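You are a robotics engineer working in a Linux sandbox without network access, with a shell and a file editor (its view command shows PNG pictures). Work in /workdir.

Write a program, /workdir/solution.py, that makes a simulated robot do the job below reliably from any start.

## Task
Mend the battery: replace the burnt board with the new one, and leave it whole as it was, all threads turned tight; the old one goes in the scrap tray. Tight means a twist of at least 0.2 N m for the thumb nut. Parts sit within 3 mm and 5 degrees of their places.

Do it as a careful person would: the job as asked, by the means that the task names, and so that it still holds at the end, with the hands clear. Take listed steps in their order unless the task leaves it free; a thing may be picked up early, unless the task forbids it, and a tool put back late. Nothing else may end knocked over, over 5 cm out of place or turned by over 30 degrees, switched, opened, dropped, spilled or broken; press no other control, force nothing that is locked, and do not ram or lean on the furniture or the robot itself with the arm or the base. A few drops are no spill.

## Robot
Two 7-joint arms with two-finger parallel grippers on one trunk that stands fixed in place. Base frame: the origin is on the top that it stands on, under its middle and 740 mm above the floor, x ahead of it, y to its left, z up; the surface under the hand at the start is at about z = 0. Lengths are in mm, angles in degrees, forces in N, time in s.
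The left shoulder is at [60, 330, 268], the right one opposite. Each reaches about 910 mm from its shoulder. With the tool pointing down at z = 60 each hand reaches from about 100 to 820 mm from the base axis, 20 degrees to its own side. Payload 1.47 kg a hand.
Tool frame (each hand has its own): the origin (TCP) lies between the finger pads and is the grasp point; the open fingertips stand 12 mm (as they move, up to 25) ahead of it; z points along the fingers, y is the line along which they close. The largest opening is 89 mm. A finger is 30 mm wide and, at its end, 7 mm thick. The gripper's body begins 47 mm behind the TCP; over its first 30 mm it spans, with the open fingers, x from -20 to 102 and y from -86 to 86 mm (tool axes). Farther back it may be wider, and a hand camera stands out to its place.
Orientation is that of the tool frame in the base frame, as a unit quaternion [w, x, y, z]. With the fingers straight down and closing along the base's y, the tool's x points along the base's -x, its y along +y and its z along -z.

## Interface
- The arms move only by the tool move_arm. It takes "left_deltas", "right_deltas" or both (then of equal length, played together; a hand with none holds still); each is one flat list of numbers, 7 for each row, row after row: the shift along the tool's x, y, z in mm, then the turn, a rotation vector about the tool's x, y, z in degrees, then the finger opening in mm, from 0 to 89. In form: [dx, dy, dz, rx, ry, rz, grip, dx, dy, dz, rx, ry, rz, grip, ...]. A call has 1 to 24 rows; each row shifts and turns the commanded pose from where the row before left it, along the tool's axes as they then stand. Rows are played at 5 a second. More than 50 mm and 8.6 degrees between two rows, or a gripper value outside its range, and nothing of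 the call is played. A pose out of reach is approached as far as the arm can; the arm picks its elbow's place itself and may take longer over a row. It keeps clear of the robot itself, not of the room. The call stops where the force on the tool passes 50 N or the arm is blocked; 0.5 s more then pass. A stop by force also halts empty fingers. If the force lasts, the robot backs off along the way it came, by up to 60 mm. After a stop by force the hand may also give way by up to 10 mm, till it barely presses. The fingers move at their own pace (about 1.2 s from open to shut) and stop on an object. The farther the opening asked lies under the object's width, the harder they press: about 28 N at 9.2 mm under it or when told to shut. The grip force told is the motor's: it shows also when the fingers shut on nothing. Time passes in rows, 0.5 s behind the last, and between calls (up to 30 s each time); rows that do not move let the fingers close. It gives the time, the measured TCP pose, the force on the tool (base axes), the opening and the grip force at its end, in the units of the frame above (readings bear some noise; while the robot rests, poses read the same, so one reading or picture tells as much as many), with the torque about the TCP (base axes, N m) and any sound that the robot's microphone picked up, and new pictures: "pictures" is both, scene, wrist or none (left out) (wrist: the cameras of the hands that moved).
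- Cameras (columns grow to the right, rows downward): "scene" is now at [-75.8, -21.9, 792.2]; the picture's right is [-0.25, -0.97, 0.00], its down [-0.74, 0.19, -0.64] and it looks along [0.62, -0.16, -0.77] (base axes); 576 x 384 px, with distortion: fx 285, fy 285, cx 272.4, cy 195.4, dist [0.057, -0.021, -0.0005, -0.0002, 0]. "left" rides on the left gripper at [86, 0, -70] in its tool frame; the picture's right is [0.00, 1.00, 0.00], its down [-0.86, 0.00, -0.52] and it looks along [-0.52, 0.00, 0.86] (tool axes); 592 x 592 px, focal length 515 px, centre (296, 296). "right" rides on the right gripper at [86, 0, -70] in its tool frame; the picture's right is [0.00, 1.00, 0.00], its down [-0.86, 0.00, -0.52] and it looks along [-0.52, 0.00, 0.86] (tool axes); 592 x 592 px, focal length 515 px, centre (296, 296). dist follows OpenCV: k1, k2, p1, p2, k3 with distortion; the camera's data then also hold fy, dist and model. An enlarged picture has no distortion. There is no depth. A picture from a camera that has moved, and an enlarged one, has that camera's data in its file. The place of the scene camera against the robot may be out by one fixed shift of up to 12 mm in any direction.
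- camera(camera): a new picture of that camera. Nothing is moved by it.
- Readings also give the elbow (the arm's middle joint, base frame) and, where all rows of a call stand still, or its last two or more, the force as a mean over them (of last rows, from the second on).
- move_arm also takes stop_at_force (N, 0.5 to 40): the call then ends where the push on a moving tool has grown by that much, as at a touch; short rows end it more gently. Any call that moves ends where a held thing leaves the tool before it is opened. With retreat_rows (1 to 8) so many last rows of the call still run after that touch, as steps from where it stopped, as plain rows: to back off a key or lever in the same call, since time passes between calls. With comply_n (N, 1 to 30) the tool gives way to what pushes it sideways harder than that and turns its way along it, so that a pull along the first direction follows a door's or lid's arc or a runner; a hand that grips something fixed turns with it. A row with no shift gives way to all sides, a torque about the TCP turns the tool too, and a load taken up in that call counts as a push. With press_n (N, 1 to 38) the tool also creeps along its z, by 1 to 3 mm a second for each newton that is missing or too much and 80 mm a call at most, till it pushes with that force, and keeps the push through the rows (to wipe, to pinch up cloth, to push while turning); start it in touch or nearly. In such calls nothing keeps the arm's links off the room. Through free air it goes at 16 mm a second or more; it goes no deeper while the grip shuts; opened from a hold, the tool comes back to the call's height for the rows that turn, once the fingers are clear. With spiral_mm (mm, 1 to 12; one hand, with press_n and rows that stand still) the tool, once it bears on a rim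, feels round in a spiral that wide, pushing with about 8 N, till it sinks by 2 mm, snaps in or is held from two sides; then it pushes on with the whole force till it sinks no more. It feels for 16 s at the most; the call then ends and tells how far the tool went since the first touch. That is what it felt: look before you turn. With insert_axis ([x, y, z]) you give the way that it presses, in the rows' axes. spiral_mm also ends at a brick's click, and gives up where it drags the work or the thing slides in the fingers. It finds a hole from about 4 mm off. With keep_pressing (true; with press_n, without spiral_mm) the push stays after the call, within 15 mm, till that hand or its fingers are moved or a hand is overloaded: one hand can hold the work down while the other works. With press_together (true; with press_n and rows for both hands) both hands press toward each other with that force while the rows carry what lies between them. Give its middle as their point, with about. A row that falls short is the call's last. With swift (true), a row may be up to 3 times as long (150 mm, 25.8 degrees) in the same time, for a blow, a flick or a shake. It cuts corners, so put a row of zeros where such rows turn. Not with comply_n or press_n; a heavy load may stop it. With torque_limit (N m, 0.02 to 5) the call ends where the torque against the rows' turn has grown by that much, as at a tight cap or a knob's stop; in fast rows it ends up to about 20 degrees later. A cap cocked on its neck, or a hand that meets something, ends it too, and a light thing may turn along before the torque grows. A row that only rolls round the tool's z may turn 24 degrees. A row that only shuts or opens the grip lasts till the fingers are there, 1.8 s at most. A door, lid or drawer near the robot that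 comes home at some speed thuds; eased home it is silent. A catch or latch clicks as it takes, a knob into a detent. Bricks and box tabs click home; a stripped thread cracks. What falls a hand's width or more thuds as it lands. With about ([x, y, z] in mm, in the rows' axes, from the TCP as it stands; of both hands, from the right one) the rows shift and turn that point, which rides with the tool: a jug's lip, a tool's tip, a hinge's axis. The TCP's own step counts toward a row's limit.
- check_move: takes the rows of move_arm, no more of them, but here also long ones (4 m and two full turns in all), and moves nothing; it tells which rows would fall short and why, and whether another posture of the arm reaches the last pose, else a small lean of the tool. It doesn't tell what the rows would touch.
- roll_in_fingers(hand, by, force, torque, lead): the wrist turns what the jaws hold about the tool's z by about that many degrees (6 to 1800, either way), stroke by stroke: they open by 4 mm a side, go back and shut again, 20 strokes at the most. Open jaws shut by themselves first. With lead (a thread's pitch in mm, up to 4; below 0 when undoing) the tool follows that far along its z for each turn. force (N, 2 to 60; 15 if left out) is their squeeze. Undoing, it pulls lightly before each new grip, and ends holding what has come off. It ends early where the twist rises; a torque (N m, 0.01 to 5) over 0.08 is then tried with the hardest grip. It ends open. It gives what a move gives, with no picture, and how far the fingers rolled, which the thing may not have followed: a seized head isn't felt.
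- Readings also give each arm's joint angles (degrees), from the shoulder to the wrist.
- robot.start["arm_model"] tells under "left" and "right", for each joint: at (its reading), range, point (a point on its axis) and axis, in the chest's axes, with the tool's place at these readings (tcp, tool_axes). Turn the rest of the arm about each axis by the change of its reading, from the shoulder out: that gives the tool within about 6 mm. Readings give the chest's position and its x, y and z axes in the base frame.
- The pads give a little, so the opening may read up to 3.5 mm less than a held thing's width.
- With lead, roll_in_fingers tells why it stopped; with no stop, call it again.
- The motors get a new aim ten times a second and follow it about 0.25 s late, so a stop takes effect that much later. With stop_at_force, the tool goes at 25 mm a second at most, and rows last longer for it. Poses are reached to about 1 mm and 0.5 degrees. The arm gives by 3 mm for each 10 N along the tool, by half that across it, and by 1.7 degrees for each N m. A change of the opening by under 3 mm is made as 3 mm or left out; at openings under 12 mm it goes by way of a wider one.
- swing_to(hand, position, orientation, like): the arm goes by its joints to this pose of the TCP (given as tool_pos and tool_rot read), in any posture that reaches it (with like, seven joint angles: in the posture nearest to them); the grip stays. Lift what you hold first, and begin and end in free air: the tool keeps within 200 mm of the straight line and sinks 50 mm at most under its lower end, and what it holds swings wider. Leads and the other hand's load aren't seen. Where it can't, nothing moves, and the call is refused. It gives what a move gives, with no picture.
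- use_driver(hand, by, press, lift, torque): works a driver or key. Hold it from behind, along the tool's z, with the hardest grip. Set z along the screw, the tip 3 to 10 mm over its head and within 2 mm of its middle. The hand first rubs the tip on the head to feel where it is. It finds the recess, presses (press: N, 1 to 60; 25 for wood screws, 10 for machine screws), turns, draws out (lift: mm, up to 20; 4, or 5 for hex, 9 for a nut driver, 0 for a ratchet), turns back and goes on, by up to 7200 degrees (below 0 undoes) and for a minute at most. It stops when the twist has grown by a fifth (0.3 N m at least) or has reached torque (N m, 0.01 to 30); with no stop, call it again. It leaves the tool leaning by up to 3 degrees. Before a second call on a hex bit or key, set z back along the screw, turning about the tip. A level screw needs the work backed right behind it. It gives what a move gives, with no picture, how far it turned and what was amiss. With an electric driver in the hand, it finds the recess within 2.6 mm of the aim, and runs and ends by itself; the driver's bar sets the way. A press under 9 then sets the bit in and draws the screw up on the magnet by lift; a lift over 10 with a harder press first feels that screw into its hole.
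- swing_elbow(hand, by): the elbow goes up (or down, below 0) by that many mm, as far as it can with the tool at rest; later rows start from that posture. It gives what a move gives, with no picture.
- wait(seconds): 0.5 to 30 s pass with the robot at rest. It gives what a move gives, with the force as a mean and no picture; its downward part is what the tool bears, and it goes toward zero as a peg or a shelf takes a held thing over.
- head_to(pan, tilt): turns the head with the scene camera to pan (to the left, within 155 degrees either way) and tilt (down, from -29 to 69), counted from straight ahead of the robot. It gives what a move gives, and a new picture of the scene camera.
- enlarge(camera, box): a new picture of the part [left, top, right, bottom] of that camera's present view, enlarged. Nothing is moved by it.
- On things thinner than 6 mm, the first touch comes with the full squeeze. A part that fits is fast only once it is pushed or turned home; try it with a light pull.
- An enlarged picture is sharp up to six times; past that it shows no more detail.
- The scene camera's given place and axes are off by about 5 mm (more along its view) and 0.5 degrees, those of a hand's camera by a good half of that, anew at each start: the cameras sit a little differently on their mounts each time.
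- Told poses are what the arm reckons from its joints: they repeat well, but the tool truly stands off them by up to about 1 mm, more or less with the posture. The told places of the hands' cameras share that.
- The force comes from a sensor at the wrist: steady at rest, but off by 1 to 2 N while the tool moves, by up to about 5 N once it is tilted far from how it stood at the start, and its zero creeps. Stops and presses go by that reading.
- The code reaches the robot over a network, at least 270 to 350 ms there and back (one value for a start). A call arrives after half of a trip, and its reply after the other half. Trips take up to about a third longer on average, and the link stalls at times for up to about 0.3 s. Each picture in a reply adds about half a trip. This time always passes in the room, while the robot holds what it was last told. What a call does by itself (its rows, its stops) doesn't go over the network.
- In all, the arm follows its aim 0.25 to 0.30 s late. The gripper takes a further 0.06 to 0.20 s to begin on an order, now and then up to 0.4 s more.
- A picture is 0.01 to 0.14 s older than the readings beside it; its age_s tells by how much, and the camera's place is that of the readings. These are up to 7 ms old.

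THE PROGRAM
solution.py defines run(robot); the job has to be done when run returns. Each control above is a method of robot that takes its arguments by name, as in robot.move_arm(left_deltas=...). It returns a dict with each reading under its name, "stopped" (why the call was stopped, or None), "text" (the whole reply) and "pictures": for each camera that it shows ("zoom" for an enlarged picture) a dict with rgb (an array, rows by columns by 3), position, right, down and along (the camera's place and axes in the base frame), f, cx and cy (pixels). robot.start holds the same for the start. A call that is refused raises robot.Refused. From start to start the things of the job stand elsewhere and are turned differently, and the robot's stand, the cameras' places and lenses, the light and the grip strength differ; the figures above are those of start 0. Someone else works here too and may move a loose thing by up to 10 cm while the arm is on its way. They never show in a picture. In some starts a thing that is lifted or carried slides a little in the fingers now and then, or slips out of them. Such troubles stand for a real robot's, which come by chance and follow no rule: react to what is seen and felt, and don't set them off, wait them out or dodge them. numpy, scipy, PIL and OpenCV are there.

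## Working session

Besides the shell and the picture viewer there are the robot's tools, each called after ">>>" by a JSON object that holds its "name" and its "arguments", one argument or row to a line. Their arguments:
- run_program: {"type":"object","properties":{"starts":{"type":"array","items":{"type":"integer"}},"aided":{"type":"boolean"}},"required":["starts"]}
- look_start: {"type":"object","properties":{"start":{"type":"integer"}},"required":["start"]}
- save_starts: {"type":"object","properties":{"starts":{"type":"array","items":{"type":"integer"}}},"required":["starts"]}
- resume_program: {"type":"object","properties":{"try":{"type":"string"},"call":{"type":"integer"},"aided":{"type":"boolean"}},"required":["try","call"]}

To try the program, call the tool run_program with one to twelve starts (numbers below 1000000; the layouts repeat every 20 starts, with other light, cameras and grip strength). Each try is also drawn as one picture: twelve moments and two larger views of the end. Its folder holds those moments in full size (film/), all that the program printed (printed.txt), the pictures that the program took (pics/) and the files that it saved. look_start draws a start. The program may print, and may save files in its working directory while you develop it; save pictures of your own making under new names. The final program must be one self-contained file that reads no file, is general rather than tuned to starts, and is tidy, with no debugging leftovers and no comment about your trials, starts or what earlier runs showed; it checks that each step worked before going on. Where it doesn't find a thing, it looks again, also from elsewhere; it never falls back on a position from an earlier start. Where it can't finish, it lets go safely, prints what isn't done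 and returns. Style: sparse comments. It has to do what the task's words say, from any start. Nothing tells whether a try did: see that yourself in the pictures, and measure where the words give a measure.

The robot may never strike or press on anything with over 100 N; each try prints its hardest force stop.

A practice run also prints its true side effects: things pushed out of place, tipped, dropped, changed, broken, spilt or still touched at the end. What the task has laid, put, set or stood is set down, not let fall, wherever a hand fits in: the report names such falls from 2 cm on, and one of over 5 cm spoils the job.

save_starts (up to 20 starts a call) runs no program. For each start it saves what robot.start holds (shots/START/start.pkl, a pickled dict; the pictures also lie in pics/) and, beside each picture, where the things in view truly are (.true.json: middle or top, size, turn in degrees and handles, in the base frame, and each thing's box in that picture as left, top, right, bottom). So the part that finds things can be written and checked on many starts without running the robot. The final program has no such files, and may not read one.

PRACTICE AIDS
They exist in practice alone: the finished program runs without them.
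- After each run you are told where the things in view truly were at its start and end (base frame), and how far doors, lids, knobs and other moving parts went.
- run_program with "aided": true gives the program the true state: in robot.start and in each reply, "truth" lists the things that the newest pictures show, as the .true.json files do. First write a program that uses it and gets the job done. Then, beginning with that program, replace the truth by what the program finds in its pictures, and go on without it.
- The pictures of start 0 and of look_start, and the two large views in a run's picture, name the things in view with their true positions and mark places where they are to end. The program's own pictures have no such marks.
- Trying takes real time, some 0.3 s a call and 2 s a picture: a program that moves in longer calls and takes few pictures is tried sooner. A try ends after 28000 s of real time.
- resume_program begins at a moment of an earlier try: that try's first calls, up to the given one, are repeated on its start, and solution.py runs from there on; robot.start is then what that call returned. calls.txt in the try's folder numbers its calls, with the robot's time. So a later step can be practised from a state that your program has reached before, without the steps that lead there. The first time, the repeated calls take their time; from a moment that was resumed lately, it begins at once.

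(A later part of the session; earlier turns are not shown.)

```bash
cd /workdir; sed -n 560,1060p solution.py
```

```text
    best, turn = (-np.inf, None), min(10.0, np.degrees(2.0 / pad))
    for yaw in np.arange(*(yaws or (0, max(shape.symmetry, 1))), turn):
        total = np.zeros((inner, inner), np.float32)
        for votes, p in zip(maps, shape.patches):
            for i, j, _ in np.rint(apply(flat(0, 0, 0, yaw), p.points) / step).astype(int) + pad:
                total += votes[i:i + inner, j:j + inner]
        total = cv2.GaussianBlur(total, (0, 0), 0.7) - barred
        i, j = np.unravel_index(total.argmax(), total.shape)
        if total[i, j] > best[0]:
            best = total[i, j], flat(*grid[i + pad, j + pad], yaw)
    return best[1], likeness(shape, views, best[1])


def edge_points(view, T, rim, reach):
    """Rim points, the pixels where they are seen, the direction across the edge, and how many were due."""
    to_eye = unit(apply(inv(T), view.camera[:3, 3]) - rim.points)
    face, wall = to_eye @ rim.up > 0.15, (to_eye * rim.normals).sum(1) > 0
    points = rim.points - np.outer(wall, rim.up) * (rim.drop or 0)
    due = view.in_sight(apply(T, points), reach + 2) & view.in_sight(apply(T, points + 1.5 * rim.normals))
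    due &= face != wall if rim.drop is None else face
    points, normals = points[due], rim.normals[due]
    pixels = view.project(apply(T, points))
    along, outward = np.cross(rim.up, normals), normals + rim.up * (rim.drop is None)
    across = unit(view.project(apply(T, points + 0.1 * along)) - pixels)[:, ::-1] * (1, -1)
    across *= np.sign(((view.project(apply(T, points + 0.1 * outward)) - pixels) * across).sum(1))[:, None]
    offsets = np.arange(-reach - 2, reach + 2.1, 0.5)
    profile = view.read(rim.layer, pixels[:, None] + offsets[:, None] * across[:, None])
    fall, offsets = profile[:, :-4] - profile[:, 4:], offsets[2:-2]
    peak = (fall * (1 - 0.4 * (offsets / (reach + 1)) ** 2))[:, 2:-2].argmax(1) + 2
    near = peak[:, None] + np.arange(-2, 3)
    top = np.take_along_axis(fall, near, 1)
    weights = np.maximum(top - top.min(1, keepdims=True), 1e-6)
    found = pixels + across * ((weights * offsets[near]).sum(1) / weights.sum(1))[:, None]
    clear = (top[:, 2] > 0.08) & (top[:, 2] >= top[:, [0, 4]].max(1))
    return points[clear], found[clear], across[clear], len(points)


def fit(shape, views, start, play, reaches=(12, 7, 4, 3), mount_play=None):
    """Refine a pose on the edges. Returns it with the share of edge points that agree.

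    play is how far the pose may be off: mm along and degrees about its x, y, z.
    With mount_play the mounting of the views' hand camera is refined as well.
    """
    scale = np.array([*play, *(mount_play or ())], float)
    arm = views[0].arm
    mount = arm and arm.mount

    def placed(x):
        change = x * scale
        if mount_play:
            arm.mount = mount @ pose(change[6:9], change[9:])
        return start @ pose(change[:3], change[3:6])

    def misses(x):
        T = placed(x)
        return np.concatenate([((view.project(apply(T, points)) - found) * across).sum(1)
                               for view, points, found, across in matches])

    def cost(x):
        miss = misses(x)
        return np.concatenate([np.sign(miss) * np.sqrt(np.log1p((miss / width) ** 2)), x])

    x = np.zeros(len(scale))
    for reach in reaches:
        matches, due, width = [], 0, reach / 4
        T = placed(x)
        for view in views:
            for bump in shape.bumps:
                view = view.behind(apply(T, bump))
            points, found, across, counts = zip(*[edge_points(view, T, rim, reach) for rim in shape.rims])
            matches.append((view, np.vstack(points), np.vstack(found), np.vstack(across)))
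            due += sum(counts)
        x = least_squares(cost, x, max_nfev=12).x
    return placed(x), (abs(misses(x)) < 1.5).sum() / max(due, 20)


# ---------------------------------------------------------------- the bench and what is on it

class Grip(namedtuple("Grip", "cost pose width opening tipped", defaults=[None])):
    """A tool pose in a thing's frame. To turn a fallen thing over, it is set down in the pose `tipped`."""

    @property
    def release(self):
        return self if self.tipped is None else self._replace(pose=self.tipped, tipped=None)


def nut_grip(cost, T, release_lean=None):
    return Grip(cost, T, 25.2, 36.0, None if release_lean is None else grip_pose(0, 1.0, release_lean))


NUT_GRIPS = [nut_grip(0, grip_pose(turn, 2.5)) for turn in range(0, 360, 30)]
HATCH_GRIPS = [Grip(0, grip_pose(turn, 6), 11.9, 28.0) for turn in (0, 180)]
SPARE_HATCH_GRIPS = [Grip(cost + lean / 15, grip_pose(turn + half, height, lean), width, width + 10)
                     for turn, height, width, cost in ((0, 6, 11.9, 0), (0, 12, 11.9, 1), (90, 6, 49.8, 1))
                     for half in (0, 180) for lean in (0, 20, 40)]
BOARD_GRIPS = [Grip(max(lean / 15, -lean / 8) + cost, grip_pose(turn, 4, lean), width, width + 7)
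               for turn, width, cost in ((0, 18.0, 0), (180, 18.0, 0), (90, 29.0, 2), (270, 29.0, 2))
               for lean in (0, -15, 15, -25, 25, 35, 45)]


@cache
def hand(opening):
    """Points on the gripper's linkage, its camera and the wrist, in the tool's frame."""
    sides = np.array((-1, 1))
    return np.vstack([lattice((-20, 20), sides * (20 + opening / 2), [-25]),
                      lattice((-20, 20), sides * (36 + 0.44 * opening), [-36]),
                      lattice((-20, 20), sides * (53 + 0.37 * opening), (-47, -77)),
                      lattice((50, 75, 102), (-35, 0, 35), (-47, -80, -110))]
                     + [circle(0, 0, 48, z, 8)[0] for z in range(-77, -300, -40)])


FINGERS = lattice((-FINGER_HALF, FINGER_HALF), (-60, -30, 0, 30, 60), [TIP])
CELL = 10.0
GROUND = lattice(np.arange(-300, 1200, CELL), np.arange(-900, 900, CELL), [0]).reshape(150, 180, 3)


def on_ground(values, points):
    return ndimage.map_coordinates(np.float32(values), np.moveaxis((points - GROUND[0, 0])[..., :2] / CELL, -1, 0), order=1)


# A lie is one way in which a thing can rest. Its grips take a thing to its place, or, if it has fallen
# over, tip it a step toward the first lie. The spare grips only fetch it out of a tight corner.
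Lie = namedtuple("Lie", "shape grips held_shape spare_grips", defaults=[(), None, ()])
LEANING_GRIPS = [nut_grip(lean / 15, grip_pose(turn, 2, lean)) for turn in range(0, 360, 30) for lean in (20, 40)]
NUT_LIES = (
    Lie(NUT, NUT_GRIPS, HELD_NUT, NUT_GRIPS + LEANING_GRIPS),
    Lie(UPTURNED_NUT, [nut_grip(0, grip_pose(turn, 1.8, 57, -2.4), -25) for turn in range(0, 360, 30)],
        spare_grips=NUT_GRIPS + LEANING_GRIPS),
    Lie(STANDING_NUT, [nut_grip(0, grip_pose(0, 2, 35), -20), nut_grip(0.5, grip_pose(180, 4, 0, 5), 50),
                       nut_grip(1, grip_pose(180, 2.5, -20, 3), 30)],
        spare_grips=[Grip(abs(lean) / 20, pose(2 * X) @ grip_pose(turn, 3, lean), width, width + 11)
                     for turn, width in ((0, 25.2), (180, 25.2), (90, 14.5), (270, 14.5))
                     for lean in (0, -20, 20, 40)]),
)


class Thing:
    """Something on the bench. Its bulk is made up of blocks, each given as x, length, width and height."""

    def __init__(self, name, size, *lies, blocks=None):
        self.name, self.lies, self.lie = name, lies, lies[0]
        self.half = np.array(size) / 2
        self.blocks = np.array(blocks or [(0, *size)])
        self.hull = lattice(np.linspace(-1, 1, 5), (-1, 0, 1), (0, 2)) * self.half
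        self.pose = None
        self.fitters = []  # the arms that may handle it in the pack
        self.failures = []  # tool poses at which it wasn't got

    @property
    def shape(self):
        return self.lie.shape

    @property
    def fallen(self):
        return self.lie is not self.lies[0]

    def distance(self, points):
        halves = self.blocks[:, 1:] / 2
        excess = abs(apply(inv(self.pose), points)[..., None, :] - self.blocks[:, :1] * X - halves * Z) - halves
        return (norm(np.maximum(excess, 0)) + np.minimum(excess.max(-1), 0)).min(-1)

    def adopt(self, T, lie=None):
        """Take a measured pose; of the poses that look alike, the one nearest to the last."""
        self.lie = lie or self.lies[0]
        symmetry = self.shape.symmetry
        if not symmetry:
            T = T @ pose(turn=(0, 0, -yaw_of(T)))
        elif self.pose is not None:
            T = T @ pose(turn=(0, 0, round(wrap(yaw_of(self.pose) - yaw_of(T)) / symmetry) * symmetry))
        self.pose = T


class Leaflet(Thing):
    def __init__(self, *args):
        super().__init__(*args)
        self.hull[:, 1] = np.maximum(self.hull[:, 1], self.hull[:, 2] * LEAFLET_SLOPE - self.half[1])

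    def distance(self, points):
        x, y, z = np.moveaxis(apply(inv(self.pose), points), -1, 0)
        front = (z * LEAFLET_SLOPE - self.half[1] - y) / np.hypot(1, LEAFLET_SLOPE)
        return np.max([front, abs(x) - self.half[0], y - self.half[1], z - 2 * self.half[2]], axis=0) - 10


class Goal(namedtuple("Goal", "cost base local")):
    """A place for a thing, in the frame of its base; without a base it is on the bench."""

    @property
    def pose(self):
        return self.base.pose @ self.local if self.base else self.local


class Bench:
    def __init__(self, arms):
        self.arms = arms
        self.pack = Thing("pack", (262, 92, STUD_TOP), Lie(CLOSED_PACK), blocks=[
            (0, 262, 92, PACK_TOP), (BAY_X, 160, 24, STUD_TOP), (0, 280, 116, 26), (0, 316, 114, 8)])
        self.tray = Thing("scrap tray", (160, 110, 30), Lie(TRAY))
        self.leaflet = Leaflet("leaflet", (420, 193, 265), Lie(LEAFLET))
        self.hatch = Thing("hatch", (170, 76, 21), Lie(HATCH, HATCH_GRIPS, HATCH, SPARE_HATCH_GRIPS),
                           blocks=[(0, 170, 76, 4), (0, 54, 20, 21)])
        self.nuts = [Thing("thumb nut", (26, 26, 15), *NUT_LIES) for _ in STUDS_X]
        self.studs = dict(zip(self.nuts, STUDS_X))
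        self.old = Thing("burnt board", (96, 52, 16), Lie(BURNT_BOARD, BOARD_GRIPS, BOARD))
        self.new = Thing("new board", (96, 52, 16), Lie(NEW_BOARD, BOARD_GRIPS, BOARD))
        self.plates = [self.hatch, self.old, self.new]
        self.things = [self.pack, self.tray, self.leaflet] + self.plates + self.nuts
        self.free = np.zeros(GROUND.shape[:2], bool)
        self.extent = ~self.free
        self.back = np.inf
        self.headroom = 12.0  # kept when crossing over things; it grows with each bump

    def map(self, views):
        """Note the bare mat, its extent, and its back edge, where the bench's frame stands."""
        self.free |= evidence(views, "green", GROUND) > 0.8
        parts = ndimage.label(ndimage.binary_opening(self.free))[0]
        mat = np.isin(parts, parts[(self.pack.distance(GROUND) < 120) & (parts > 0)])
        outline = cv2.convexHull(np.int32(np.argwhere(mat.T)))
        self.extent = ndimage.binary_dilation(cv2.fillConvexPoly(np.uint8(mat), outline, 1), iterations=4)
        self.back = apply(inv(self.pack.pose), GROUND[mat])[:, 1].max()

    def could_hold(self, thing, points):
        return (on_ground(self.extent, points) > 0.5) & (self.to_robot(points) > thing.half[1] - 40)

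    def likely_yaws(self, thing):
        """The leaflet faces the front of the bench; other things may lie any way round."""
        return (yaw_of(self.pack.pose) - 50, yaw_of(self.pack.pose) + 50) if thing is self.leaflet else None

    def to_back(self, points):
        return self.back - apply(inv(self.pack.pose), points)[..., 1]

    def to_things(self, points, without=None):
        return np.min([t.distance(points) for t in self.things if t is not without and t.pose is not None], axis=0)

    def to_robot(self, points):
        posts = [np.zeros(2)] + [arm.shoulder[:2] for arm in self.arms]
        return np.min([norm(points[..., :2] - post) - 65 for post in posts], axis=0)

    def room(self, points, without=None):
        return min(points[..., 2].min(), self.to_things(points, without).min(), self.to_back(points).min())

    def over_pack(self, points):
        return (abs(apply(inv(self.pack.pose), points)[..., :2]) < (135, 50)).all(-1)

    def levels(self, thing):
        """Heights at which a thing may have come to rest."""
        if thing in self.nuts:
            return [0.0, PACK_TOP, HATCH_TOP, STUD_TOP]
        return [0.0, BOARD_SEAT, PACK_TOP, STUD_TOP] if thing in self.plates else [0.0]

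    def has_level(self, thing, z, points):
        """Where a thing may rest at this height."""
        place = abs(apply(inv(self.pack.pose @ pose(BAY_X * X)), points)[..., :2])
        if z == BOARD_SEAT:
            return (place < (55, 32)).all(-1)
        if thing in self.nuts and z == STUD_TOP:
            return norm(place - (STUDS_X[1] - BAY_X, 0)) < 9
        if thing in self.nuts and z >= PACK_TOP:
            return self.over_pack(points) & ((place < self.hatch.half[:2]).all(-1) == (z == HATCH_TOP))
        return self.over_pack(points) == (z >= PACK_TOP)

    def level_under(self, thing):
        """Height of the surface that a thing lies on."""
        p = thing.pose[:3, 3]
        if thing is not self.tray and self.tray.distance(at_height(thing.pose, 15)[:3, 3]) < -5:
            return TRAY_FLOOR
        return min((z for z in self.levels(thing) if self.has_level(thing, z, p)), key=lambda z: abs(z - p[2]), default=0)

    def on_stud(self, thing):
        x, y, _ = apply(inv(self.pack.pose), thing.pose[:3, 3])
        return not thing.fallen and np.hypot(x - self.studs.get(thing, np.inf), y) < 4

    def lies_aside(self, thing):
        points = apply(thing.pose, thing.hull)
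        return (not thing.fallen and points[:, 2].max() < 2 * thing.half[2] + 2
                and self.to_things(points, thing).min() > 20)

    def unmistakable(self, thing, view):
        """The view without the other things that show this one's colours."""
        if thing in self.nuts:
            view = view.without_label(apply(self.pack.pose, LABEL))
            boards = [board for board in (self.old, self.new) if not self.over_pack(board.pose[:3, 3])]
            others = self.nuts + boards + [self.leaflet]
        else:
            others = {self.old: [self.new], self.new: [self.old], self.hatch: [self.leaflet]}.get(thing, [])
        for other in others:
            if other is not thing and other.pose is not None:
                view = view.behind(apply(other.pose, other.hull))
        return view

    def spots(self, thing, count=400):
        """Bare places on the mat for a thing; the roomy ones near the pack cost least."""
        spare = np.min([self.to_things(GROUND + 5 * Z, thing), self.to_robot(GROUND) - 10,
                        CELL * ndimage.distance_transform_edt(self.free) + 5], axis=0)
        cells = GROUND[::2, ::2][spare[::2, ::2] > thing.half[1] + 15]
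        found, wanted = [], 100 if thing.fallen else 50
        for yaw in yaw_of(self.pack.pose) + np.arange(0, 360, 30 if thing.shape.symmetry else 90):
            least = on_ground(spare, cells[:, None] + apply(flat(0, 0, 0, yaw), thing.hull)).min(1)
            costs = norm(cells - self.pack.pose[:3, 3]) / 150 + np.maximum(0, wanted - least) / 25
            found += [(cost, p, yaw) for cost, p in zip(costs[least > 15], cells[least > 15])]
        return [Goal(cost, None, flat(*p, yaw)) for cost, p, yaw in sorted(found, key=by_cost)[:count]]

    def occupied(self, thing, T, view):
        points = apply(T, lattice(np.linspace(-1, 1, 9), np.linspace(-1, 1, 5), [0]) * (thing.half + 10))
        return (evidence([view], "green", points) < -0.5).sum() > 4

    def block(self, T):
        self.free &= norm(GROUND - T[:3, 3]) > 30

    def strain(self, arm, T, thing=None, opening=AJAR):
        """How awkward a tool pose is for the arm; infinite where it is out of the question."""
        stretch, roll = arm.stretch(T), abs(arm.roll(T))
        if not REACH[0] < stretch < REACH[1] or roll > 168:
            return np.inf
        body = apply(T, hand(opening))
        room = self.room(body, thing)
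        to_mast = norm(np.linspace(arm.shoulder, backed(T, WRIST_BACK)[:3, 3], 20)[:, :2]).min()
        if room < 3 or to_mast < 70:
            return np.inf
        return (max(0, 190 - stretch, stretch - 610) + max(0, roll - 130) + 2 * max(0, 25 - room)
                + max(0, 30 - self.to_robot(body).min()) + max(0, 130 - to_mast)) / 15

    def cramp(self, thing, grip):
        """How likely the open fingers are to land on something next to the thing."""
        T = thing.pose @ grip.pose
        fingers = apply(T, lattice((-FINGER_HALF, FINGER_HALF), np.outer((-1, 1), np.add((0, 10), grip.opening / 2)).ravel(),
                                   (0, TIP)))
        gap = min(other.distance(fingers).min() for other in self.things
                  if other is not thing and other.pose is not None and other.distance(thing.pose[:3, 3] + Z) > 0)
        return max(0, 5 - gap) + 6 * (gap < 0) + 4 * sum(sum(apart(T, failure)) < 20 for failure in thing.failures)

    def routes(self, arm, start, roll, goal, load=None, grip=None):
        """Ways from start to goal that keep the hand and its load off everything known, the lowest first."""
        body = np.vstack([hand(WIDE), FINGERS] + ([apply(inv(grip.pose), load.hull)] if load else []))
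        margin = min(20, *[self.room(apply(T, body), load) - 1 for T in (start, goal)])
        least = min(REACH[0], arm.stretch(start) - 5)
        low, high = sorted((start[2, 3], goal[2, 3]))
        for z in sorted({max(low, z) for z in (min(high, 150), 150, 210, 270, 350, high)}):
            above = [at_height(T, max(z, T[2, 3])) for T in (start, goal)]
            for bend in (0.5, 0, 1):
                stations = [above[0]] + arm.sweep(above[0], roll, above[1], bend) + [goal]
                poses = through(start, stations) or [goal]
                points = np.array([apply(T, body) for T in poses])
                crossing = np.array([apply(T, body) for T in through(above[0], stations[1:-1], 20) or [goal]])
                if (all(least < arm.stretch(T) < REACH[1] for T in poses) and self.room(points, load) > margin
                        and self.room(crossing, load) > self.headroom
                        and (not load or self.to_robot(points[:, -len(load.hull):]).min() > 5)):
                    yield stations


# ---------------------------------------------------------------- handling

HOVER, LIFT = 70.0, 55.0
TRIES = 12
LEVEL, LOOSE, ASKEW = (6, 6, 0.3, 0.1, 0.1, 6), (6, 6, 4, 4, 4, 6), (10, 10, 10, 12, 12, 10)
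ON_STUD = (0.5, 0.5, 4, 0.1, 0.1, 1)
IN_FINGERS = (4, 1, 3, 1, 5, 1)  # along and about the axes of the tool
CHANGE_COST, RELAY_COST = 1.0, 6.0
NUDGES = [np.zeros(3)] + [radius * np.array([np.cos(angle), np.sin(angle), 0]) for radius in (1.4, 2.7)
                          for angle in np.radians((0, 180, 60, 240, 120, 300))]
Way = namedtuple("Way", "cost arm grip goal goals")


def askew(thing, T, view):
    """Poses with one edge propped up that take about the same place in the view as the level pose T."""
    ray = view.camera[:3, 3] - T[:3, 3]
    for (axis, arm), angle in itertools.product(((X, thing.half[1]), (Y, thing.half[0])), (12, -12, 25, -25, 42, -42)):
        rise = arm * abs(np.sin(np.radians(angle)))
        yield pose(ray * rise / ray[2]) @ T @ pose(turn=axis * angle)


class Handler:
    """Finds, takes, carries and sets down the loose things."""

    def __init__(self, robot):
        self.robot = robot
        self.arms = [Arm(robot, "left"), Arm(robot, "right")]
        self.bench = Bench(self.arms)
        self.workers, self.active = self.arms, None
        self.pack_by_arm = {}  # each arm reckons the pack's place a little differently

    # ---- moving

    def travel(self, arm, goal, onward=()):
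        """Go to a pose from which the arm can also follow the onward stations. Returns whether it went."""
        arm.lift_elbow()
        routes = self.bench.routes(arm, arm.aim, arm.present_roll(), goal, arm.held, arm.grip)
        for stations in itertools.islice(routes, 0, 8, 2):
            if arm.can_follow(stations + list(onward)):
                arm.follow(stations)
                return True
        return False

    def use(self, arm):
        """Take the other arm out of this one's way."""
        if arm is self.active:
            return
        for idle in self.workers:
            if idle is not arm:
                self.park(idle)
        self.active = arm
        self.bench.pack.pose = self.pack_by_arm.get(arm, self.bench.pack.pose)

    def park(self, arm):
        for bearing in (50, 30, 10, -15, -40):
            place = apply(flat(*arm.shoulder, arm.sign * bearing), (250, 0, 310))
            if self.travel(arm, arm.posed(place, np.clip(arm.present_roll(), -140, 140))):
                arm.lift_elbow()
                return
        raise Trouble(f"the {arm.side} arm can't be taken out of the way")

    def stand_clear(self, arm):
        """Lift the hand over all things and draw it in, unturned, to where it has room to roll."""
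        top, out = at_height(arm.aim, max(arm.aim[2, 3], 370)), (arm.aim[:3, 3] - arm.shoulder) * (X + Y)
        stations = [top, pose(-unit(out) * max(0, norm(out) - 430)) @ top]
        if arm.can_follow(stations):
            arm.follow(stations)
        else:
            self.park(arm)

    # ---- looking

    def overview(self, point):
        x, y = point[:2]
        reply = self.robot.head_to(pan=float(np.degrees(np.arctan2(y, x + 90))),
                                   tilt=float(min(68, np.degrees(np.arctan2(780, np.hypot(x + 90, y))))))
        return View(reply["pictures"]["scene"])

    def look_round(self, arm):
        """Pictures to all sides from high up."""
        self.stand_clear(arm)
        p, views = arm.aim[:3, 3], []
        for roll in np.array((135, 45, -45, -135)) * np.sign(arm.present_roll() or 1):
            stations = arm.sweep(arm.aim, arm.present_roll(), arm.posed(p, roll), 0)
            if arm.can_follow(stations):
                arm.follow(stations)
                views.append(self.past_load(arm, arm.look()))
        return views

    def past_load(self, arm, view):
        return view.behind(apply(arm.held.pose, arm.held.hull)) if arm.held else view

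    def sightings(self, thing, view, radius, levels):
        """What may be the thing near its last place in a hand camera's view, as (quality, pose, lie)."""
        bench, found, places = self.bench, [], []
        view = bench.unmistakable(thing, view)
        clear = view.under(apply(bench.pack.pose, PACK_ROOF), apply(bench.pack.pose, BAY_MOUTH))

        def measure(lie, start, play, doubt):
            T, agree = fit(lie.shape, [clear], start, play, (16, 10, 6, 4, 3))
            if apply(T, thing.hull)[:, 2].min() > -3:
                found.append((agree - doubt - 1.5 * max(0, 0.55 - likeness(lie.shape, [view], T)), T, lie))

        for z in levels:
            rough, like = search(thing.lies[0].shape, [view], thing.pose[:2, 3], radius, z, max(2.5, radius / 60),
                                 partial(bench.has_level, thing, z))
            if like > 0.25 and bench.has_level(thing, z, rough[:3, 3]):
                places.append(rough)
        for rough, lie in itertools.product(places, thing.lies):
            starts = [rough]
            if thing in bench.nuts:
                starts = [search(lie.shape, [view], rough[:2, 3], 14, rough[2, 3], 1.0, yaws=(yaw, yaw + 60))[0]
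                          for yaw in range(0, max(lie.shape.symmetry, 1), 60)]
            for start in starts:
                measure(lie, start, LEVEL, 0)
                measure(lie, start, LOOSE, 0.15)
        if thing in bench.nuts:
            measure(thing.lies[0], bench.pack.pose @ pose((bench.studs[thing], 0, HATCH_TOP + 2)), ON_STUD, -0.1)
        if thing in bench.plates:
            if tilt_of(thing.pose) > 4:
                measure(thing.lie, thing.pose, LOOSE, 0)
            if not any(quality > 0.84 for quality, _, _ in found):
                for start in [T for rough in places for T in askew(thing, rough, view)]:
                    measure(thing.lie, start, ASKEW, 0.1)
        return found

    def accept(self, thing, sightings, least=0.55):
        quality, T, lie = max(sightings, key=itemgetter(0), default=(0, None, None))
        if quality > least:
            thing.adopt(T, lie)
        return quality > least

    def sight(self, thing, view):
        """Measure a thing that is about where it was. Returns whether it was seen."""
        return self.accept(thing, self.sightings(thing, view, 45, [self.bench.level_under(thing)]))

    def spot(self, thing, views, least=0.55):
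        """Place a thing roughly, anywhere on the bench. Returns whether it was seen."""
        views = [self.bench.unmistakable(thing, view) for view in views]
        shape, step = thing.lies[0].shape, min(8.0, max(4.0, thing.half[1] / 6))
        within, yaws = partial(self.bench.could_hold, thing), self.bench.likely_yaws(thing)
        T, like = max((search(shape, some, (420, 0), 640, 0.0, step, within, yaws)
                       for some in [views] + [[view] for view in views[:-1] if shape.rims]), key=itemgetter(1))
        if like > least:
            thing.adopt(T)
        return like > least

    def seek(self, thing):
        """Look for a thing from above its last place. Returns whether it was seen."""
        arm, found, levels = self.active, [], self.bench.levels(thing)
        for z, turn in ((240, 0), (240, 120), (240, -120), (380, 0), (380, 120)):
            roll = np.clip(wrap(arm.present_roll() + turn), -140, 140)
```

```bash
cd /workdir; sed -n 1060,1660p solution.py
```

```text
            roll = np.clip(wrap(arm.present_roll() + turn), -140, 140)
            if self.travel(arm, arm.posed([*thing.pose[:2, 3], z], roll)) or not turn:
                found += self.sightings(thing, self.past_load(arm, arm.look()), 220, levels)
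                if self.accept(thing, found, 0.75):
                    return True
        return self.accept(thing, found)

    def find(self, thing):
        """Look for a thing that has been moved or has fallen: from above, then from everywhere."""
        arm = self.active
        arm.follow([raised(arm.aim, 40)])
        if not arm.held:
            arm.opening = WIDE
        if self.seek(thing):
            return
        views = [self.overview(thing.pose[:3, 3])]
        if not (self.spot(thing, views, 0.45) and self.seek(thing)):
            views = [view for worker in self.workers for view in self.look_round(worker)] + views
            if not self.spot(thing, views, 0.45):
                raise Missing(thing)
            self.seek(thing)

    def check_pack(self, view, shape=PACK):
        T, agree = fit(shape, [view], self.bench.pack.pose, (0.7, 0.7, 0.2, 0.05, 0.05, 0.3), (7, 4, 3))
        if agree > 0.6:
            self.adopt_pack(view.arm, T)

    def adopt_pack(self, arm, T):
        self.bench.pack.pose = self.pack_by_arm[arm] = flat(*T[:2, 3], 0, yaw_of(T))

    def check_grip(self, arm, view):
        """Measure how the held thing sits in the fingers."""
        thing, view = arm.held, copy.copy(view)
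        if thing.fallen:
            return
        view.gap = max(view.gap, 2 * thing.half[1] + 10) if not thing.shape.symmetry else view.gap
        frame = flat(0, 0, 0, yaw_of(arm.grip.pose))
        shape, found = thing.lie.held_shape, []
        shape = Shape(0, [], moved(shape.rims, inv(frame)), [apply(inv(frame), bump) for bump in shape.bumps])
        for slide in ((0, 0, 0), (4, 0, 0), (-4, 0, 0), (0, 0, -4), (0, -8, 0), (0, 8, 0)):
            start = arm.tool @ pose((slide[0], 0, -slide[2])) @ inv(arm.grip.pose) @ frame @ pose(turn=(0, slide[1], 0))
            found.append(fit(shape, [view], start, IN_FINGERS, (16, 10, 6, 4, 3)))
            if found[-1][1] > 0.82:
                break
        T, agree = max(found, key=lambda f: f[1])
        if agree > 0.5:
            thing.pose = T @ inv(frame)
            arm.grip = arm.grip._replace(pose=inv(thing.pose) @ arm.tool)

    # ---- planning

    def effort(self, arm, thing, grip, place):
        T = place @ grip.pose
        strain = self.bench.strain(arm, T, thing, grip.opening)
        return strain if np.isinf(strain) else max(strain, self.bench.strain(arm, backed(T, HOVER), thing))

    def ranked(self, arm, thing, grip, goals, keep):
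        """The goals that are easiest with this grip, as (cost, goal)."""
        best = []
        for goal in sorted(goals, key=by_cost):
            if len(best) == keep and goal.cost >= best[-1][0]:
                break
            cost = goal.cost + self.effort(arm, thing, grip, goal.pose)
            if np.isfinite(cost):
                best = sorted(best + [(cost, goal)], key=by_cost)[:keep]
        return best

    def change_cost(self, arm):
        return 0.0 if arm is self.active else CHANGE_COST

    def holds(self, thing, grips, in_pack):
        return [(grip.cost + self.change_cost(arm), arm, grip)
                for arm in (thing.fitters if in_pack else self.workers) for grip in grips]

    def ways(self, thing, grips, goals):
        pack, ways = self.bench.pack, []
        in_pack = pack.distance(thing.pose[:3, 3]) < 0 or any(goal.base is pack for goal in goals)
        for cost, arm, grip in self.holds(thing, grips, in_pack):
            cost += self.effort(arm, thing, grip, thing.pose)
            if np.isfinite(cost):
                cost += self.bench.cramp(thing, grip)
                ways += [Way(cost + more, arm, grip, goal, goals)
                         for more, goal in self.ranked(arm, thing, grip.release, goals, 2)]
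        return sorted(ways, key=by_cost)

    def handy(self, thing, spot):
        """Whether the thing, once upright at this spot, is easy to take again."""
        return any(self.effort(arm, thing, grip, spot.pose) < 1
                   for arm in self.workers for grip in thing.lies[0].grips[::3])

    def stopovers(self, thing, grips, goals):
        """Spots on the mat from which one of these grips brings the thing to one of the goals."""
        holds = self.holds(thing, grips, any(goal.base is self.bench.pack for goal in goals))
        ends = sorted(((cost + more, arm, grip) for cost, arm, grip in holds
                       for more, _ in self.ranked(arm, thing, grip.release, goals, 1)), key=by_cost)[:4]
        spots = [spot._replace(cost=spot.cost + RELAY_COST + min(
            (cost + self.effort(arm, thing, grip, spot.pose) for cost, arm, grip in ends), default=np.inf))
            for spot in self.bench.spots(thing)]
        return sorted((spot for spot in spots if np.isfinite(spot.cost)), key=by_cost)[:150]

    def choices(self, thing, goals):
        """The ways to try in turn: the easy direct ones, then the others and those with a stopover."""
        grips = thing.lie.grips
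        if thing.fallen:
            goals = [spot for spot in self.bench.spots(thing, 800) if self.handy(thing, spot)]
        ways = self.ways(thing, grips, goals)
        easy = [way for way in ways if way.cost < RELAY_COST + 2]
        yield easy
        relays = self.ways(thing, thing.lie.spare_grips or grips, self.stopovers(thing, grips, goals))
        yield sorted(ways[len(easy):] + relays, key=by_cost)

    def approach(self, thing, goals):
        """Choose a way that the arm can follow to its end, and go above the thing."""
        for ways in self.choices(thing, goals):
            for arm in dict.fromkeys(way.arm for way in ways):
                for way in [way for way in ways if way.arm is arm][:20]:
                    if self.start_on(thing, way):
                        return way
        raise Trouble(f"no hand can bring the {thing.name} to its place")

    def start_on(self, thing, way):
        arm, first, last = way.arm, thing.pose @ way.grip.pose, way.goal.pose @ way.grip.release.pose
        carried = next(self.bench.routes(arm, raised(first, LIFT), arm.roll(first), backed(last, HOVER),
                                         thing, way.grip), None)
        if carried is None:
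            return False
        self.use(arm)
        arm.opening = AJAR
        return self.travel(arm, backed(first, HOVER), [first] + carried + [last])

    # ---- taking and setting down

    def take(self, thing, goals):
        for _ in range(TRIES):
            way = self.approach(thing, goals)
            arm, grip, expected, lie = way.arm, way.grip, thing.pose, thing.lie
            seen = self.sight(thing, arm.look())
            shift, turn = apart(expected, thing.pose)
            if not seen or thing.lie is not lie:
                thing.failures.append(expected @ grip.pose)
            elif shift < 15 and turn < 8:
                break
            if not seen:
                raise Missing(thing)
        else:
            raise Missing(thing)
        T = thing.pose @ grip.pose
        arm.opening = grip.opening
        arm.settle(backed(T, 36))
        T = backed(arm.aim, -36)
        blocked = arm.feel(T, 4, 8)
        if not blocked:
            arm.fingers(max(0, grip.width - 12))
        if blocked or abs(arm.gap - grip.width) > 2.5:
            arm.fingers(grip.opening)
            arm.follow([backed(arm.aim, HOVER)])
            thing.failures.append(T)
            raise Missing(thing)
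        arm.held, arm.grip = thing, grip
        if arm.feel(raised(T, 20), 4, 12):
            arm.feel(T)
            self.let_go(arm)
            thing.failures.append(T)
            raise Missing(thing)
        arm.follow([raised(T, LIFT)])
        arm.grip = grip.release
        return way

    def let_go(self, arm):
        arm.held = None
        arm.fingers(arm.grip.opening)
        arm.follow([backed(arm.aim, HOVER)])

    def bring_over(self, arm, goals):
        """Carry the held thing above the easiest goal, and measure both there."""
        thing, bench = arm.held, self.bench
        for _ in range(TRIES):
            for _, goal in self.ranked(arm, thing, arm.grip, goals, 12):
                T = goal.pose @ arm.grip.pose
                if self.travel(arm, backed(T, HOVER), [T]):
                    break
            else:
                return None
            view, expected = arm.look(), goal.pose
            self.check_grip(arm, view)
            view = self.past_load(arm, view)
            if goal.base is bench.pack:
                self.check_pack(view, OPEN_PACK if thing is bench.new else PACK)
            elif goal.base and not self.sight(goal.base, view):
                self.find(goal.base)
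                continue
            elif not goal.base and bench.occupied(thing, goal.pose, view):
                goals = [other for other in goals if apart(other.pose, goal.pose)[0] > 50]
                continue
            if apart(expected, goal.pose)[0] < 10:
                return goal
        return None

    def put(self, arm, goals):
        """Set the held thing down at a goal. Returns whether it is seen to lie there."""
        thing, goal = arm.held, self.bring_over(arm, goals)
        if goal is None:
            return False
        exact = goal.base is self.bench.pack
        for shift in NUDGES[:1] + NUDGES[:7 if exact else 1]:
            T = goal.pose @ pose(shift) @ arm.grip.pose
            gap = 30 if goal.base else 15
            arm.settle(raised(T, gap))
            arm.feel(raised(arm.aim, -gap - 3))
            height = thing.pose[2, 3] - goal.pose[2, 3]
            if height < (2.0 if exact else 10.0):
                break
            arm.follow([raised(T, 30)])
            self.check_grip(arm, arm.look())
        else:
            arm.follow([raised(arm.aim, 40)])
            self.bench.block(goal.pose)
            return False
        self.let_go(arm)
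        if thing.fallen:
            self.find(thing)
            return False
        arm.fingers(AJAR)
        view = arm.look()
        if not self.sight(thing, view):
            self.find(thing)
        if exact:
            self.check_pack(view, OPEN_PACK if thing is self.bench.new else PACK)
        elif goal.base and not self.sight(goal.base, view):
            self.find(goal.base)
        shift, turn = apart(goal.pose, thing.pose)
        return shift < 2.2 and turn < 2.5 if exact else shift < 15 or not goal.base

    def carry(self, thing, goals=None, setter=None):
        """Bring a thing to one of the goals, or else aside, whatever happens to it on the way.

        A nut that lands on its stud is left there, as the thread may hold it.
        """
        for _ in range(TRIES):
            arm = next((arm for arm in self.arms if arm.held is thing), None)
            if not arm and (self.bench.on_stud(thing) or not goals and self.bench.lies_aside(thing)):
                return
            try:
                targets = final = goals or self.bench.spots(thing)
                if not arm:
                    way = self.take(thing, final)
                    arm, targets = way.arm, way.goals
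                if targets is not final:
                    self.put(arm, targets)
                elif (setter or self.put)(arm, targets):
                    return
                if arm.held and goals:
                    self.put(arm, self.bench.spots(thing))
            except Missing as missing:
                self.find(missing.thing)
            except Bump:
                self.bench.headroom += 25
                if self.bench.headroom > 80:
                    raise
        raise Trouble(f"the {thing.name} doesn't stay in the fingers or doesn't go to its place")


# ---------------------------------------------------------------- the job

NUT_GRIP_Z = HATCH_TOP + 2.5 + TIP
NUT_WIDTH, NUT_OPEN, NUT_SHUT = NUT_GRIPS[0].width, NUT_GRIPS[0].opening, 13.0
THREAD_START = 78.0  # height of a nut that has sunk onto its stud
PITCH = 1.0
FEWEST_TURNS = 4.5  # a nut that stops sooner is jammed
FREE, TIGHT, AMPLE = 0.12, 0.22, 0.28  # twists in N m
DO_UP, UNDO = 1, -1
STROKES = ((-120, 10), (-150, 10), (-90, 10), (-95, 8), (-150, 8), (-45, 8), (-70, 6), (-145, 6), (0, 6))  # roll, rows
TRAY_ROOM = (69, 44)
ELBOW_ROOM = 250.0  # an arm that stands nearer to the bench's frame is only tucked away


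class Job(Handler):
    def __init__(self, robot):
        super().__init__(robot)
        self.seat = flat(BAY_X, 0, BOARD_SEAT, 0)
        self.lid = flat(BAY_X, 0, PACK_TOP, 0)
        self.rolls = None  # the wrist's stroke at the stud in hand

    def steps(self):
        bench = self.bench
        nuts = bench.studs.items()
        return [
            ("find the things", self.survey),
            ("measure the pack", self.measure_pack),
            *[("take off a thumb nut", partial(self.remove_nut, *nut)) for nut in nuts],
            ("take off the hatch", partial(self.carry, bench.hatch)),
            ("put the burnt board in the scrap tray", partial(self.carry, bench.old, self.scrap_goals())),
            ("fit the new board", partial(self.carry, bench.new, [Goal(0, bench.pack, self.seat)])),
            ("fit the hatch", partial(self.carry, bench.hatch, [Goal(0, bench.pack, self.lid)])),
            *[("screw a thumb nut on tight", partial(self.fit_nut, *nut)) for nut in nuts],
            ("check the closed pack", self.inspect),
        ]

    def scrap_goals(self):
        goals = []
        for x, y, yaw in itertools.product((0, -15, 15), (0, -10, 10), range(0, 360, 10)):
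            place = flat(x, y, TRAY_FLOOR, yaw)
            spare = (TRAY_ROOM - abs(apply(place, self.bench.old.hull)[:, :2])).min()
            if spare >= 0:
                goals.append(Goal((18 - spare) / 10, self.bench.tray, place))
        return goals

    def survey(self):
        bench, start = self.bench, self.robot.start["pictures"]
        views = [View(start[arm.side], arm) for arm in self.arms] + [View(start["scene"]), self.overview((380, 0))]
        self.search_bench([bench.pack], views)
        self.workers = [arm for arm in self.arms if bench.to_back(arm.shoulder) > ELBOW_ROOM] or self.arms
        for arm in self.arms:
            if arm not in self.workers:
                arm.tuck()
                views.append(self.overview((450, 100 * arm.sign)))
            elif bench.to_back(arm.tool[:3, 3]) < 150:
                self.stand_clear(arm)
                views.append(self.overview((380, 100 * arm.sign)))
        self.search_bench([bench.leaflet, bench.tray, bench.new], views)
        self.lay_out_pack()

    def search_bench(self, things, views):
        """Place the things roughly, and add views from elsewhere as long as one is missing."""
        for arm, least in ((None, 0.65), (self.workers[0], 0.6), (self.workers[-1], 0.4)):
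            if arm:
                views += self.look_round(arm) + [self.overview((380, 150 * arm.sign))]
            things = [thing for thing in things if not self.spot(thing, views, least)]
            if self.bench.pack.pose is not None:
                self.bench.map(views)
            if not things:
                return
        raise Missing(things[0])

    def lay_out_pack(self):
        bench = self.bench
        bench.hatch.pose, bench.old.pose = bench.pack.pose @ self.lid, bench.pack.pose @ self.seat
        for nut, x in bench.studs.items():
            nut.pose = bench.pack.pose @ flat(x, 0, HATCH_TOP, 0)

    def measure_pack(self):
        """Measure the pack with each arm. What its rough place was out by also corrects its neighbours."""
        bench, rough = self.bench, self.bench.pack.pose[:3, 3]
        arms = sorted(self.workers, key=lambda arm: -sum(self.stud_strain(arm, x) for x in STUDS_X))
        fitters = [arm for arm in arms if self.calibrate(arm)]
        if not fitters:
            raise Trouble("the pack can't be measured")
        for thing in bench.things:
            thing.fitters = fitters
        for thing in (bench.tray, bench.leaflet):
            thing.pose = pose(bench.pack.pose[:3, 3] - rough) @ thing.pose

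    def calibrate(self, arm):
        """Find the pack's pose and the hand camera's true mounting from views all round."""
        pack, views = self.bench.pack, []
        self.use(arm)
        arm.opening = WIDE
        side = np.sign(arm.present_roll() or 1)
        for x, z, roll in ((10, 240, 110), (-50, 180, 105), (110, 180, 35), (-30, 180, -35), (90, 180, -105),
                           (30, 220, -70), (30, 220, 0), (30, 220, 70)):
            if len(views) < 5 and self.travel(arm, arm.posed(apply(pack.pose, (x, 0, z)), roll * side)):
                views.append(arm.look())
        if len(views) < 4:
            return False
        T, _ = search(CLOSED_PACK, views[:1], pack.pose[:2, 3], 60, 0.0, 2.5)
        T, _ = fit(CLOSED_PACK, views[:1], T, (8, 8, 4, 1, 1, 3), (16, 10, 6))
        T, agree = fit(CLOSED_PACK, views, flat(*T[:2, 3], 0, yaw_of(T)), (8, 8, 0.3, 0.05, 0.05, 3),
                       (30, 20, 12, 7, 4, 3), (4, 4, 4, 0.7, 0.7, 0.7))
        if agree < 0.6:
            arm.mount = np.eye(4)
            return False
        self.adopt_pack(arm, T)
        self.lay_out_pack()
        self.bench.map(views)
        return True

    # ---- thumb nuts

    def over_stud(self, arm, x, z, roll):
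        return arm.posed(apply(self.bench.pack.pose, (x, 0, z)), roll)

    def wound(self, arm, x, z, roll):
        """Rows over a stud from the wrist's present roll to this one."""
        return [self.over_stud(arm, x, z, r) for r in np.linspace(arm.present_roll(), roll, len(self.rolls))]

    def stud_strain(self, arm, x):
        return min(20, self.bench.strain(arm, self.over_stud(arm, x, NUT_GRIP_Z, 0)))

    def choose_stroke(self, arm, x, way):
        """Go above a stud, to the start of the widest stroke that the wrist can make. Returns whether it has one."""
        for low, rows in STROKES:
            rolls = low + ROLL_STEP * np.arange(rows + 1)
            stroke = [self.over_stud(arm, x, NUT_GRIP_Z, roll) for roll in rolls[::way]]
            above = [raised(T, HOVER + THREAD_START - HATCH_TOP) for T in stroke]
            if (min(self.bench.room(apply(T, hand(AJAR)), arm.held) for T in stroke) > 15
                    and self.travel(arm, above[0], stroke) and arm.can_follow(above)):
                self.rolls = rolls
                return True
        return False

    def straddle(self, nut, x, z):
        """Bring the open fingers of the arm that suits it down round a nut on its stud."""
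        for arm in sorted(nut.fitters, key=lambda arm: self.stud_strain(arm, x) + self.change_cost(arm)):
            self.use(arm)
            arm.opening = AJAR
            if self.choose_stroke(arm, x, UNDO):
                break
        else:
            raise Trouble("there is no room to turn a thumb nut")
        nut.fitters = [arm]
        self.check_pack(arm.look(), PACK._replace(rims=PACK.rims + moved(NUT.rims, pose((x, 0, nut.pose[2, 3])))))
        arm.opening = NUT_OPEN
        arm.follow([self.over_stud(arm, x, z + 22, self.rolls[-1])])
        if arm.feel(raised(arm.aim, -22), 4, 8):
            raise Missing(nut)
        return arm

    def check_nut(self, arm, nut):
        if abs(arm.gap - NUT_WIDTH) > 2.5:
            arm.fingers(NUT_OPEN)
            raise Missing(nut)

    def stays(self, arm, zero):
        """Whether the nut in the fingers withstands a light pull. If not, it ends lifted off its stud."""
        return arm.force[2] - zero < -2.5 or arm.feel(raised(arm.aim, 8), 2, 5)

    def inch(self, arm, nut, x, first, last):
        """Turn a seated nut in small steps with the hardest grip, and give the twist after each."""
        arm.fingers(NUT_OPEN)
        arm.follow([self.over_stud(arm, x, NUT_GRIP_Z, first)])
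        zero, way = arm.twist, np.sign(last - first)
        arm.fingers(0.0)
        self.check_nut(arm, nut)
        for roll in np.arange(first, last, 4 * way)[1:]:
            arm.play([self.over_stud(arm, x, NUT_GRIP_Z, roll)])
            yield way * (arm.twist - zero)

    def loosen(self, arm, nut, x):
        """Work a nut back until it runs free for longer than the fingers take to slip from rib to rib."""
        for _ in range(24):
            twists = []
            for twist in self.inch(arm, nut, x, self.rolls[-1], self.rolls[0]):
                twists.append(twist)
                if len(twists) > 8 and max(twists[-8:]) < FREE:
                    return
        raise Trouble("a thumb nut doesn't come loose")

    def unscrew(self, nut, x):
        """Turn a nut back stroke by stroke, until a light pull lifts it off."""
        arm = self.straddle(nut, x, NUT_GRIP_Z)
        lead, zero, z = PITCH * np.ptp(self.rolls) / 360, arm.force[2], NUT_GRIP_Z
        self.loosen(arm, nut, x)
        for _ in range(int(9 * PITCH / lead)):
            back = self.wound(arm, x, z, self.rolls[-1])
            stroke = [self.over_stud(arm, x, z, roll) for roll in self.rolls[::UNDO]]
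            openings = [arm.opening] + [NUT_OPEN] * len(back) + [NUT_SHUT] * (len(stroke) + 1)
            if arm.play(back[:1] + back + stroke + [raised(stroke[-1], 2.6)], openings):
                break
            self.check_nut(arm, nut)
            z = min(z + lead, NUT_GRIP_Z + 6.5)
            if not self.stays(arm, zero):
                arm.held, arm.grip = nut, NUT_GRIPS[0]
                arm.follow([raised(arm.aim, 40)])
                return
        arm.fingers(NUT_OPEN)
        raise Missing(nut)

    def remove_nut(self, nut, x):
        for _ in range(5):
            try:
                self.unscrew(nut, x)
            except Missing:
                self.find(nut)
            self.carry(nut)
            if not self.bench.on_stud(nut):
                return
        raise Trouble("a thumb nut can't be taken off")

    def fit_nut(self, nut, x):
        goals = [Goal(0, self.bench.pack, flat(x, 0, THREAD_START, yaw)) for yaw in range(0, 360, 30)]
        for _ in range(5):
            self.carry(nut, goals, partial(self.start_thread, x))
            try:
                arm = self.active if self.active.held else self.straddle(nut, x, NUT_GRIP_Z + 5)
                seated = self.screw_down(arm, nut, x)
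                if seated:
                    self.tighten(arm, nut, x)
                arm.fingers(NUT_OPEN)
                arm.follow([raised(arm.aim, HOVER)])
                nut.pose = self.bench.pack.pose @ flat(x, 0, HATCH_TOP if seated else THREAD_START, 0)
                if seated:
                    return
                self.unscrew(nut, x)
            except Missing:
                self.find(nut)
        raise Trouble("a thumb nut doesn't go down its thread")

    def start_thread(self, x, arm, _):
        """Set the held nut on its stud and turn it until the thread holds it."""
        nut, pack = arm.held, self.bench.pack
        if not self.choose_stroke(arm, x, DO_UP):
            return False
        yaw = yaw_of(arm.aim) - yaw_of(arm.grip.pose) - yaw_of(pack.pose)
        goal = self.bring_over(arm, [Goal(0, pack, flat(x, 0, THREAD_START, yaw))])
        if goal is None:
            return False
        for count, shift in enumerate(NUDGES[:1] + NUDGES):
            place = goal.pose @ pose(apply(flat(0, 0, 0, yaw_of(arm.grip.pose)), shift))
            arm.follow([raised(place @ arm.grip.pose, 9)])
            if count < 2 or count % 3 == 0:
                self.check_grip(arm, arm.look())
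            arm.settle(raised(place @ arm.grip.pose, 7))
            zero = arm.force[2]
            arm.feel(raised(arm.aim, -9), 1.0)
            if nut.pose[2, 3] < STUD_TOP - 0.4 and self.first_turn(arm, zero):
                return True
        arm.follow([raised(arm.aim, 50)])
        return False

    def first_turn(self, arm, zero):
        """One stroke from the start of the thread, undone if it jams. Returns whether the thread holds."""
        place = raised(arm.aim, -0.8) @ inv(arm.grip.pose)
        turns, first = np.arange(0, np.ptp(self.rolls), 8.2), arm.present_roll()
        helix = [place @ flat(0, 0, -PITCH * turn / 360, -turn) @ arm.grip.pose for turn in turns]
        if arm.play(helix, torque_limit=0.15):
            arm.play(helix[:np.searchsorted(turns, arm.present_roll() - first) + 1][::-1])
            helix = helix[:1]
        arm.play([raised(helix[-1], 3.4)] * 3)
        holds = self.stays(arm, zero)
        arm.play(helix[-1:] if holds else [raised(T, 11) for T in helix[::-1]])
        return holds

    def screw_down(self, arm, nut, x):
        """Turn a nut from the start of its thread until it stops. Returns whether it went all the way."""
        rolls, turns, stops = self.rolls, 0, 0
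        if arm.held:
            arm.held, turns = None, (arm.present_roll() - rolls[0]) / 360
            arm.fingers(NUT_OPEN)
            arm.follow([self.over_stud(arm, x, NUT_GRIP_Z + 4.5, arm.present_roll())])
        while turns < 10 and stops < (1 if turns > FEWEST_TURNS else 3):
            z = NUT_GRIP_Z + max(0, 5.2 - PITCH * turns)
            back = self.wound(arm, x, z, rolls[0])
            arm.play(back + back[-1:], [NUT_OPEN] * len(back) + [NUT_SHUT])
            self.check_nut(arm, nut)
            stopped = arm.play([self.over_stud(arm, x, z, roll) for roll in rolls[1:]], torque_limit=0.15)
            stops = stops + 1 if stopped else 0
            turns += (arm.present_roll() - rolls[0]) / 360
        return stops > 0 and turns > FEWEST_TURNS

    def tighten(self, arm, nut, x):
        """Turn on until the wrist feels the twist that is asked, with as much to spare as the grip gives."""
        twists = []
        for wanted in [AMPLE] * 3 + [TIGHT] * 5:
            first = np.clip(arm.present_roll() - 20, self.rolls[0], self.rolls[-1] - 60)
            twists += self.inch(arm, nut, x, first, first + 58)
            if max(twists) >= wanted:
                return
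        raise Trouble("a thumb nut doesn't get tight")

    def inspect(self):
        arm, pack = self.active, self.bench.pack
        arm.opening = WIDE
        if self.travel(arm, arm.posed(apply(pack.pose, (BAY_X, 0, 240)), np.clip(arm.present_roll(), -110, 110))):
            view = arm.look()
            _, agree = fit(CLOSED_PACK, [view], pack.pose, LEVEL)
            if agree < 0.5 or not all(self.sight(nut, view) and self.bench.on_stud(nut) for nut in self.bench.nuts):
                raise Trouble("the pack doesn't look whole")

    def withdraw(self):
        """Set down whatever is held and take the hands clear."""
        for arm in self.workers:
            with contextlib.suppress(Trouble, self.robot.Refused):
                if arm.held:
                    self.put(arm, self.bench.spots(arm.held))
            with contextlib.suppress(Trouble, self.robot.Refused):
                if arm.held:
                    arm.feel(at_height(arm.aim, 20), 3)
                    self.let_go(arm)
            with contextlib.suppress(Trouble, self.robot.Refused):
                if not arm.held and arm.aim[2, 3] < 250:
                    arm.fingers(min(arm.gap + 7, WIDE))
                    arm.follow([at_height(arm.aim, 250)])


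def run(robot):
    job = Job(robot)
    steps = job.steps()
    for done, (name, step) in enumerate(steps):
        try:
            step()
        except Exception as trouble:
            print(f"Stopped: {trouble}. Not done: " + "; ".join(name for name, _ in steps[done:]) + ".")
            break
    else:
        print("The new board is in, the pack is closed with both nuts tight, and the burnt board is in the tray.")
    job.withdraw()
```

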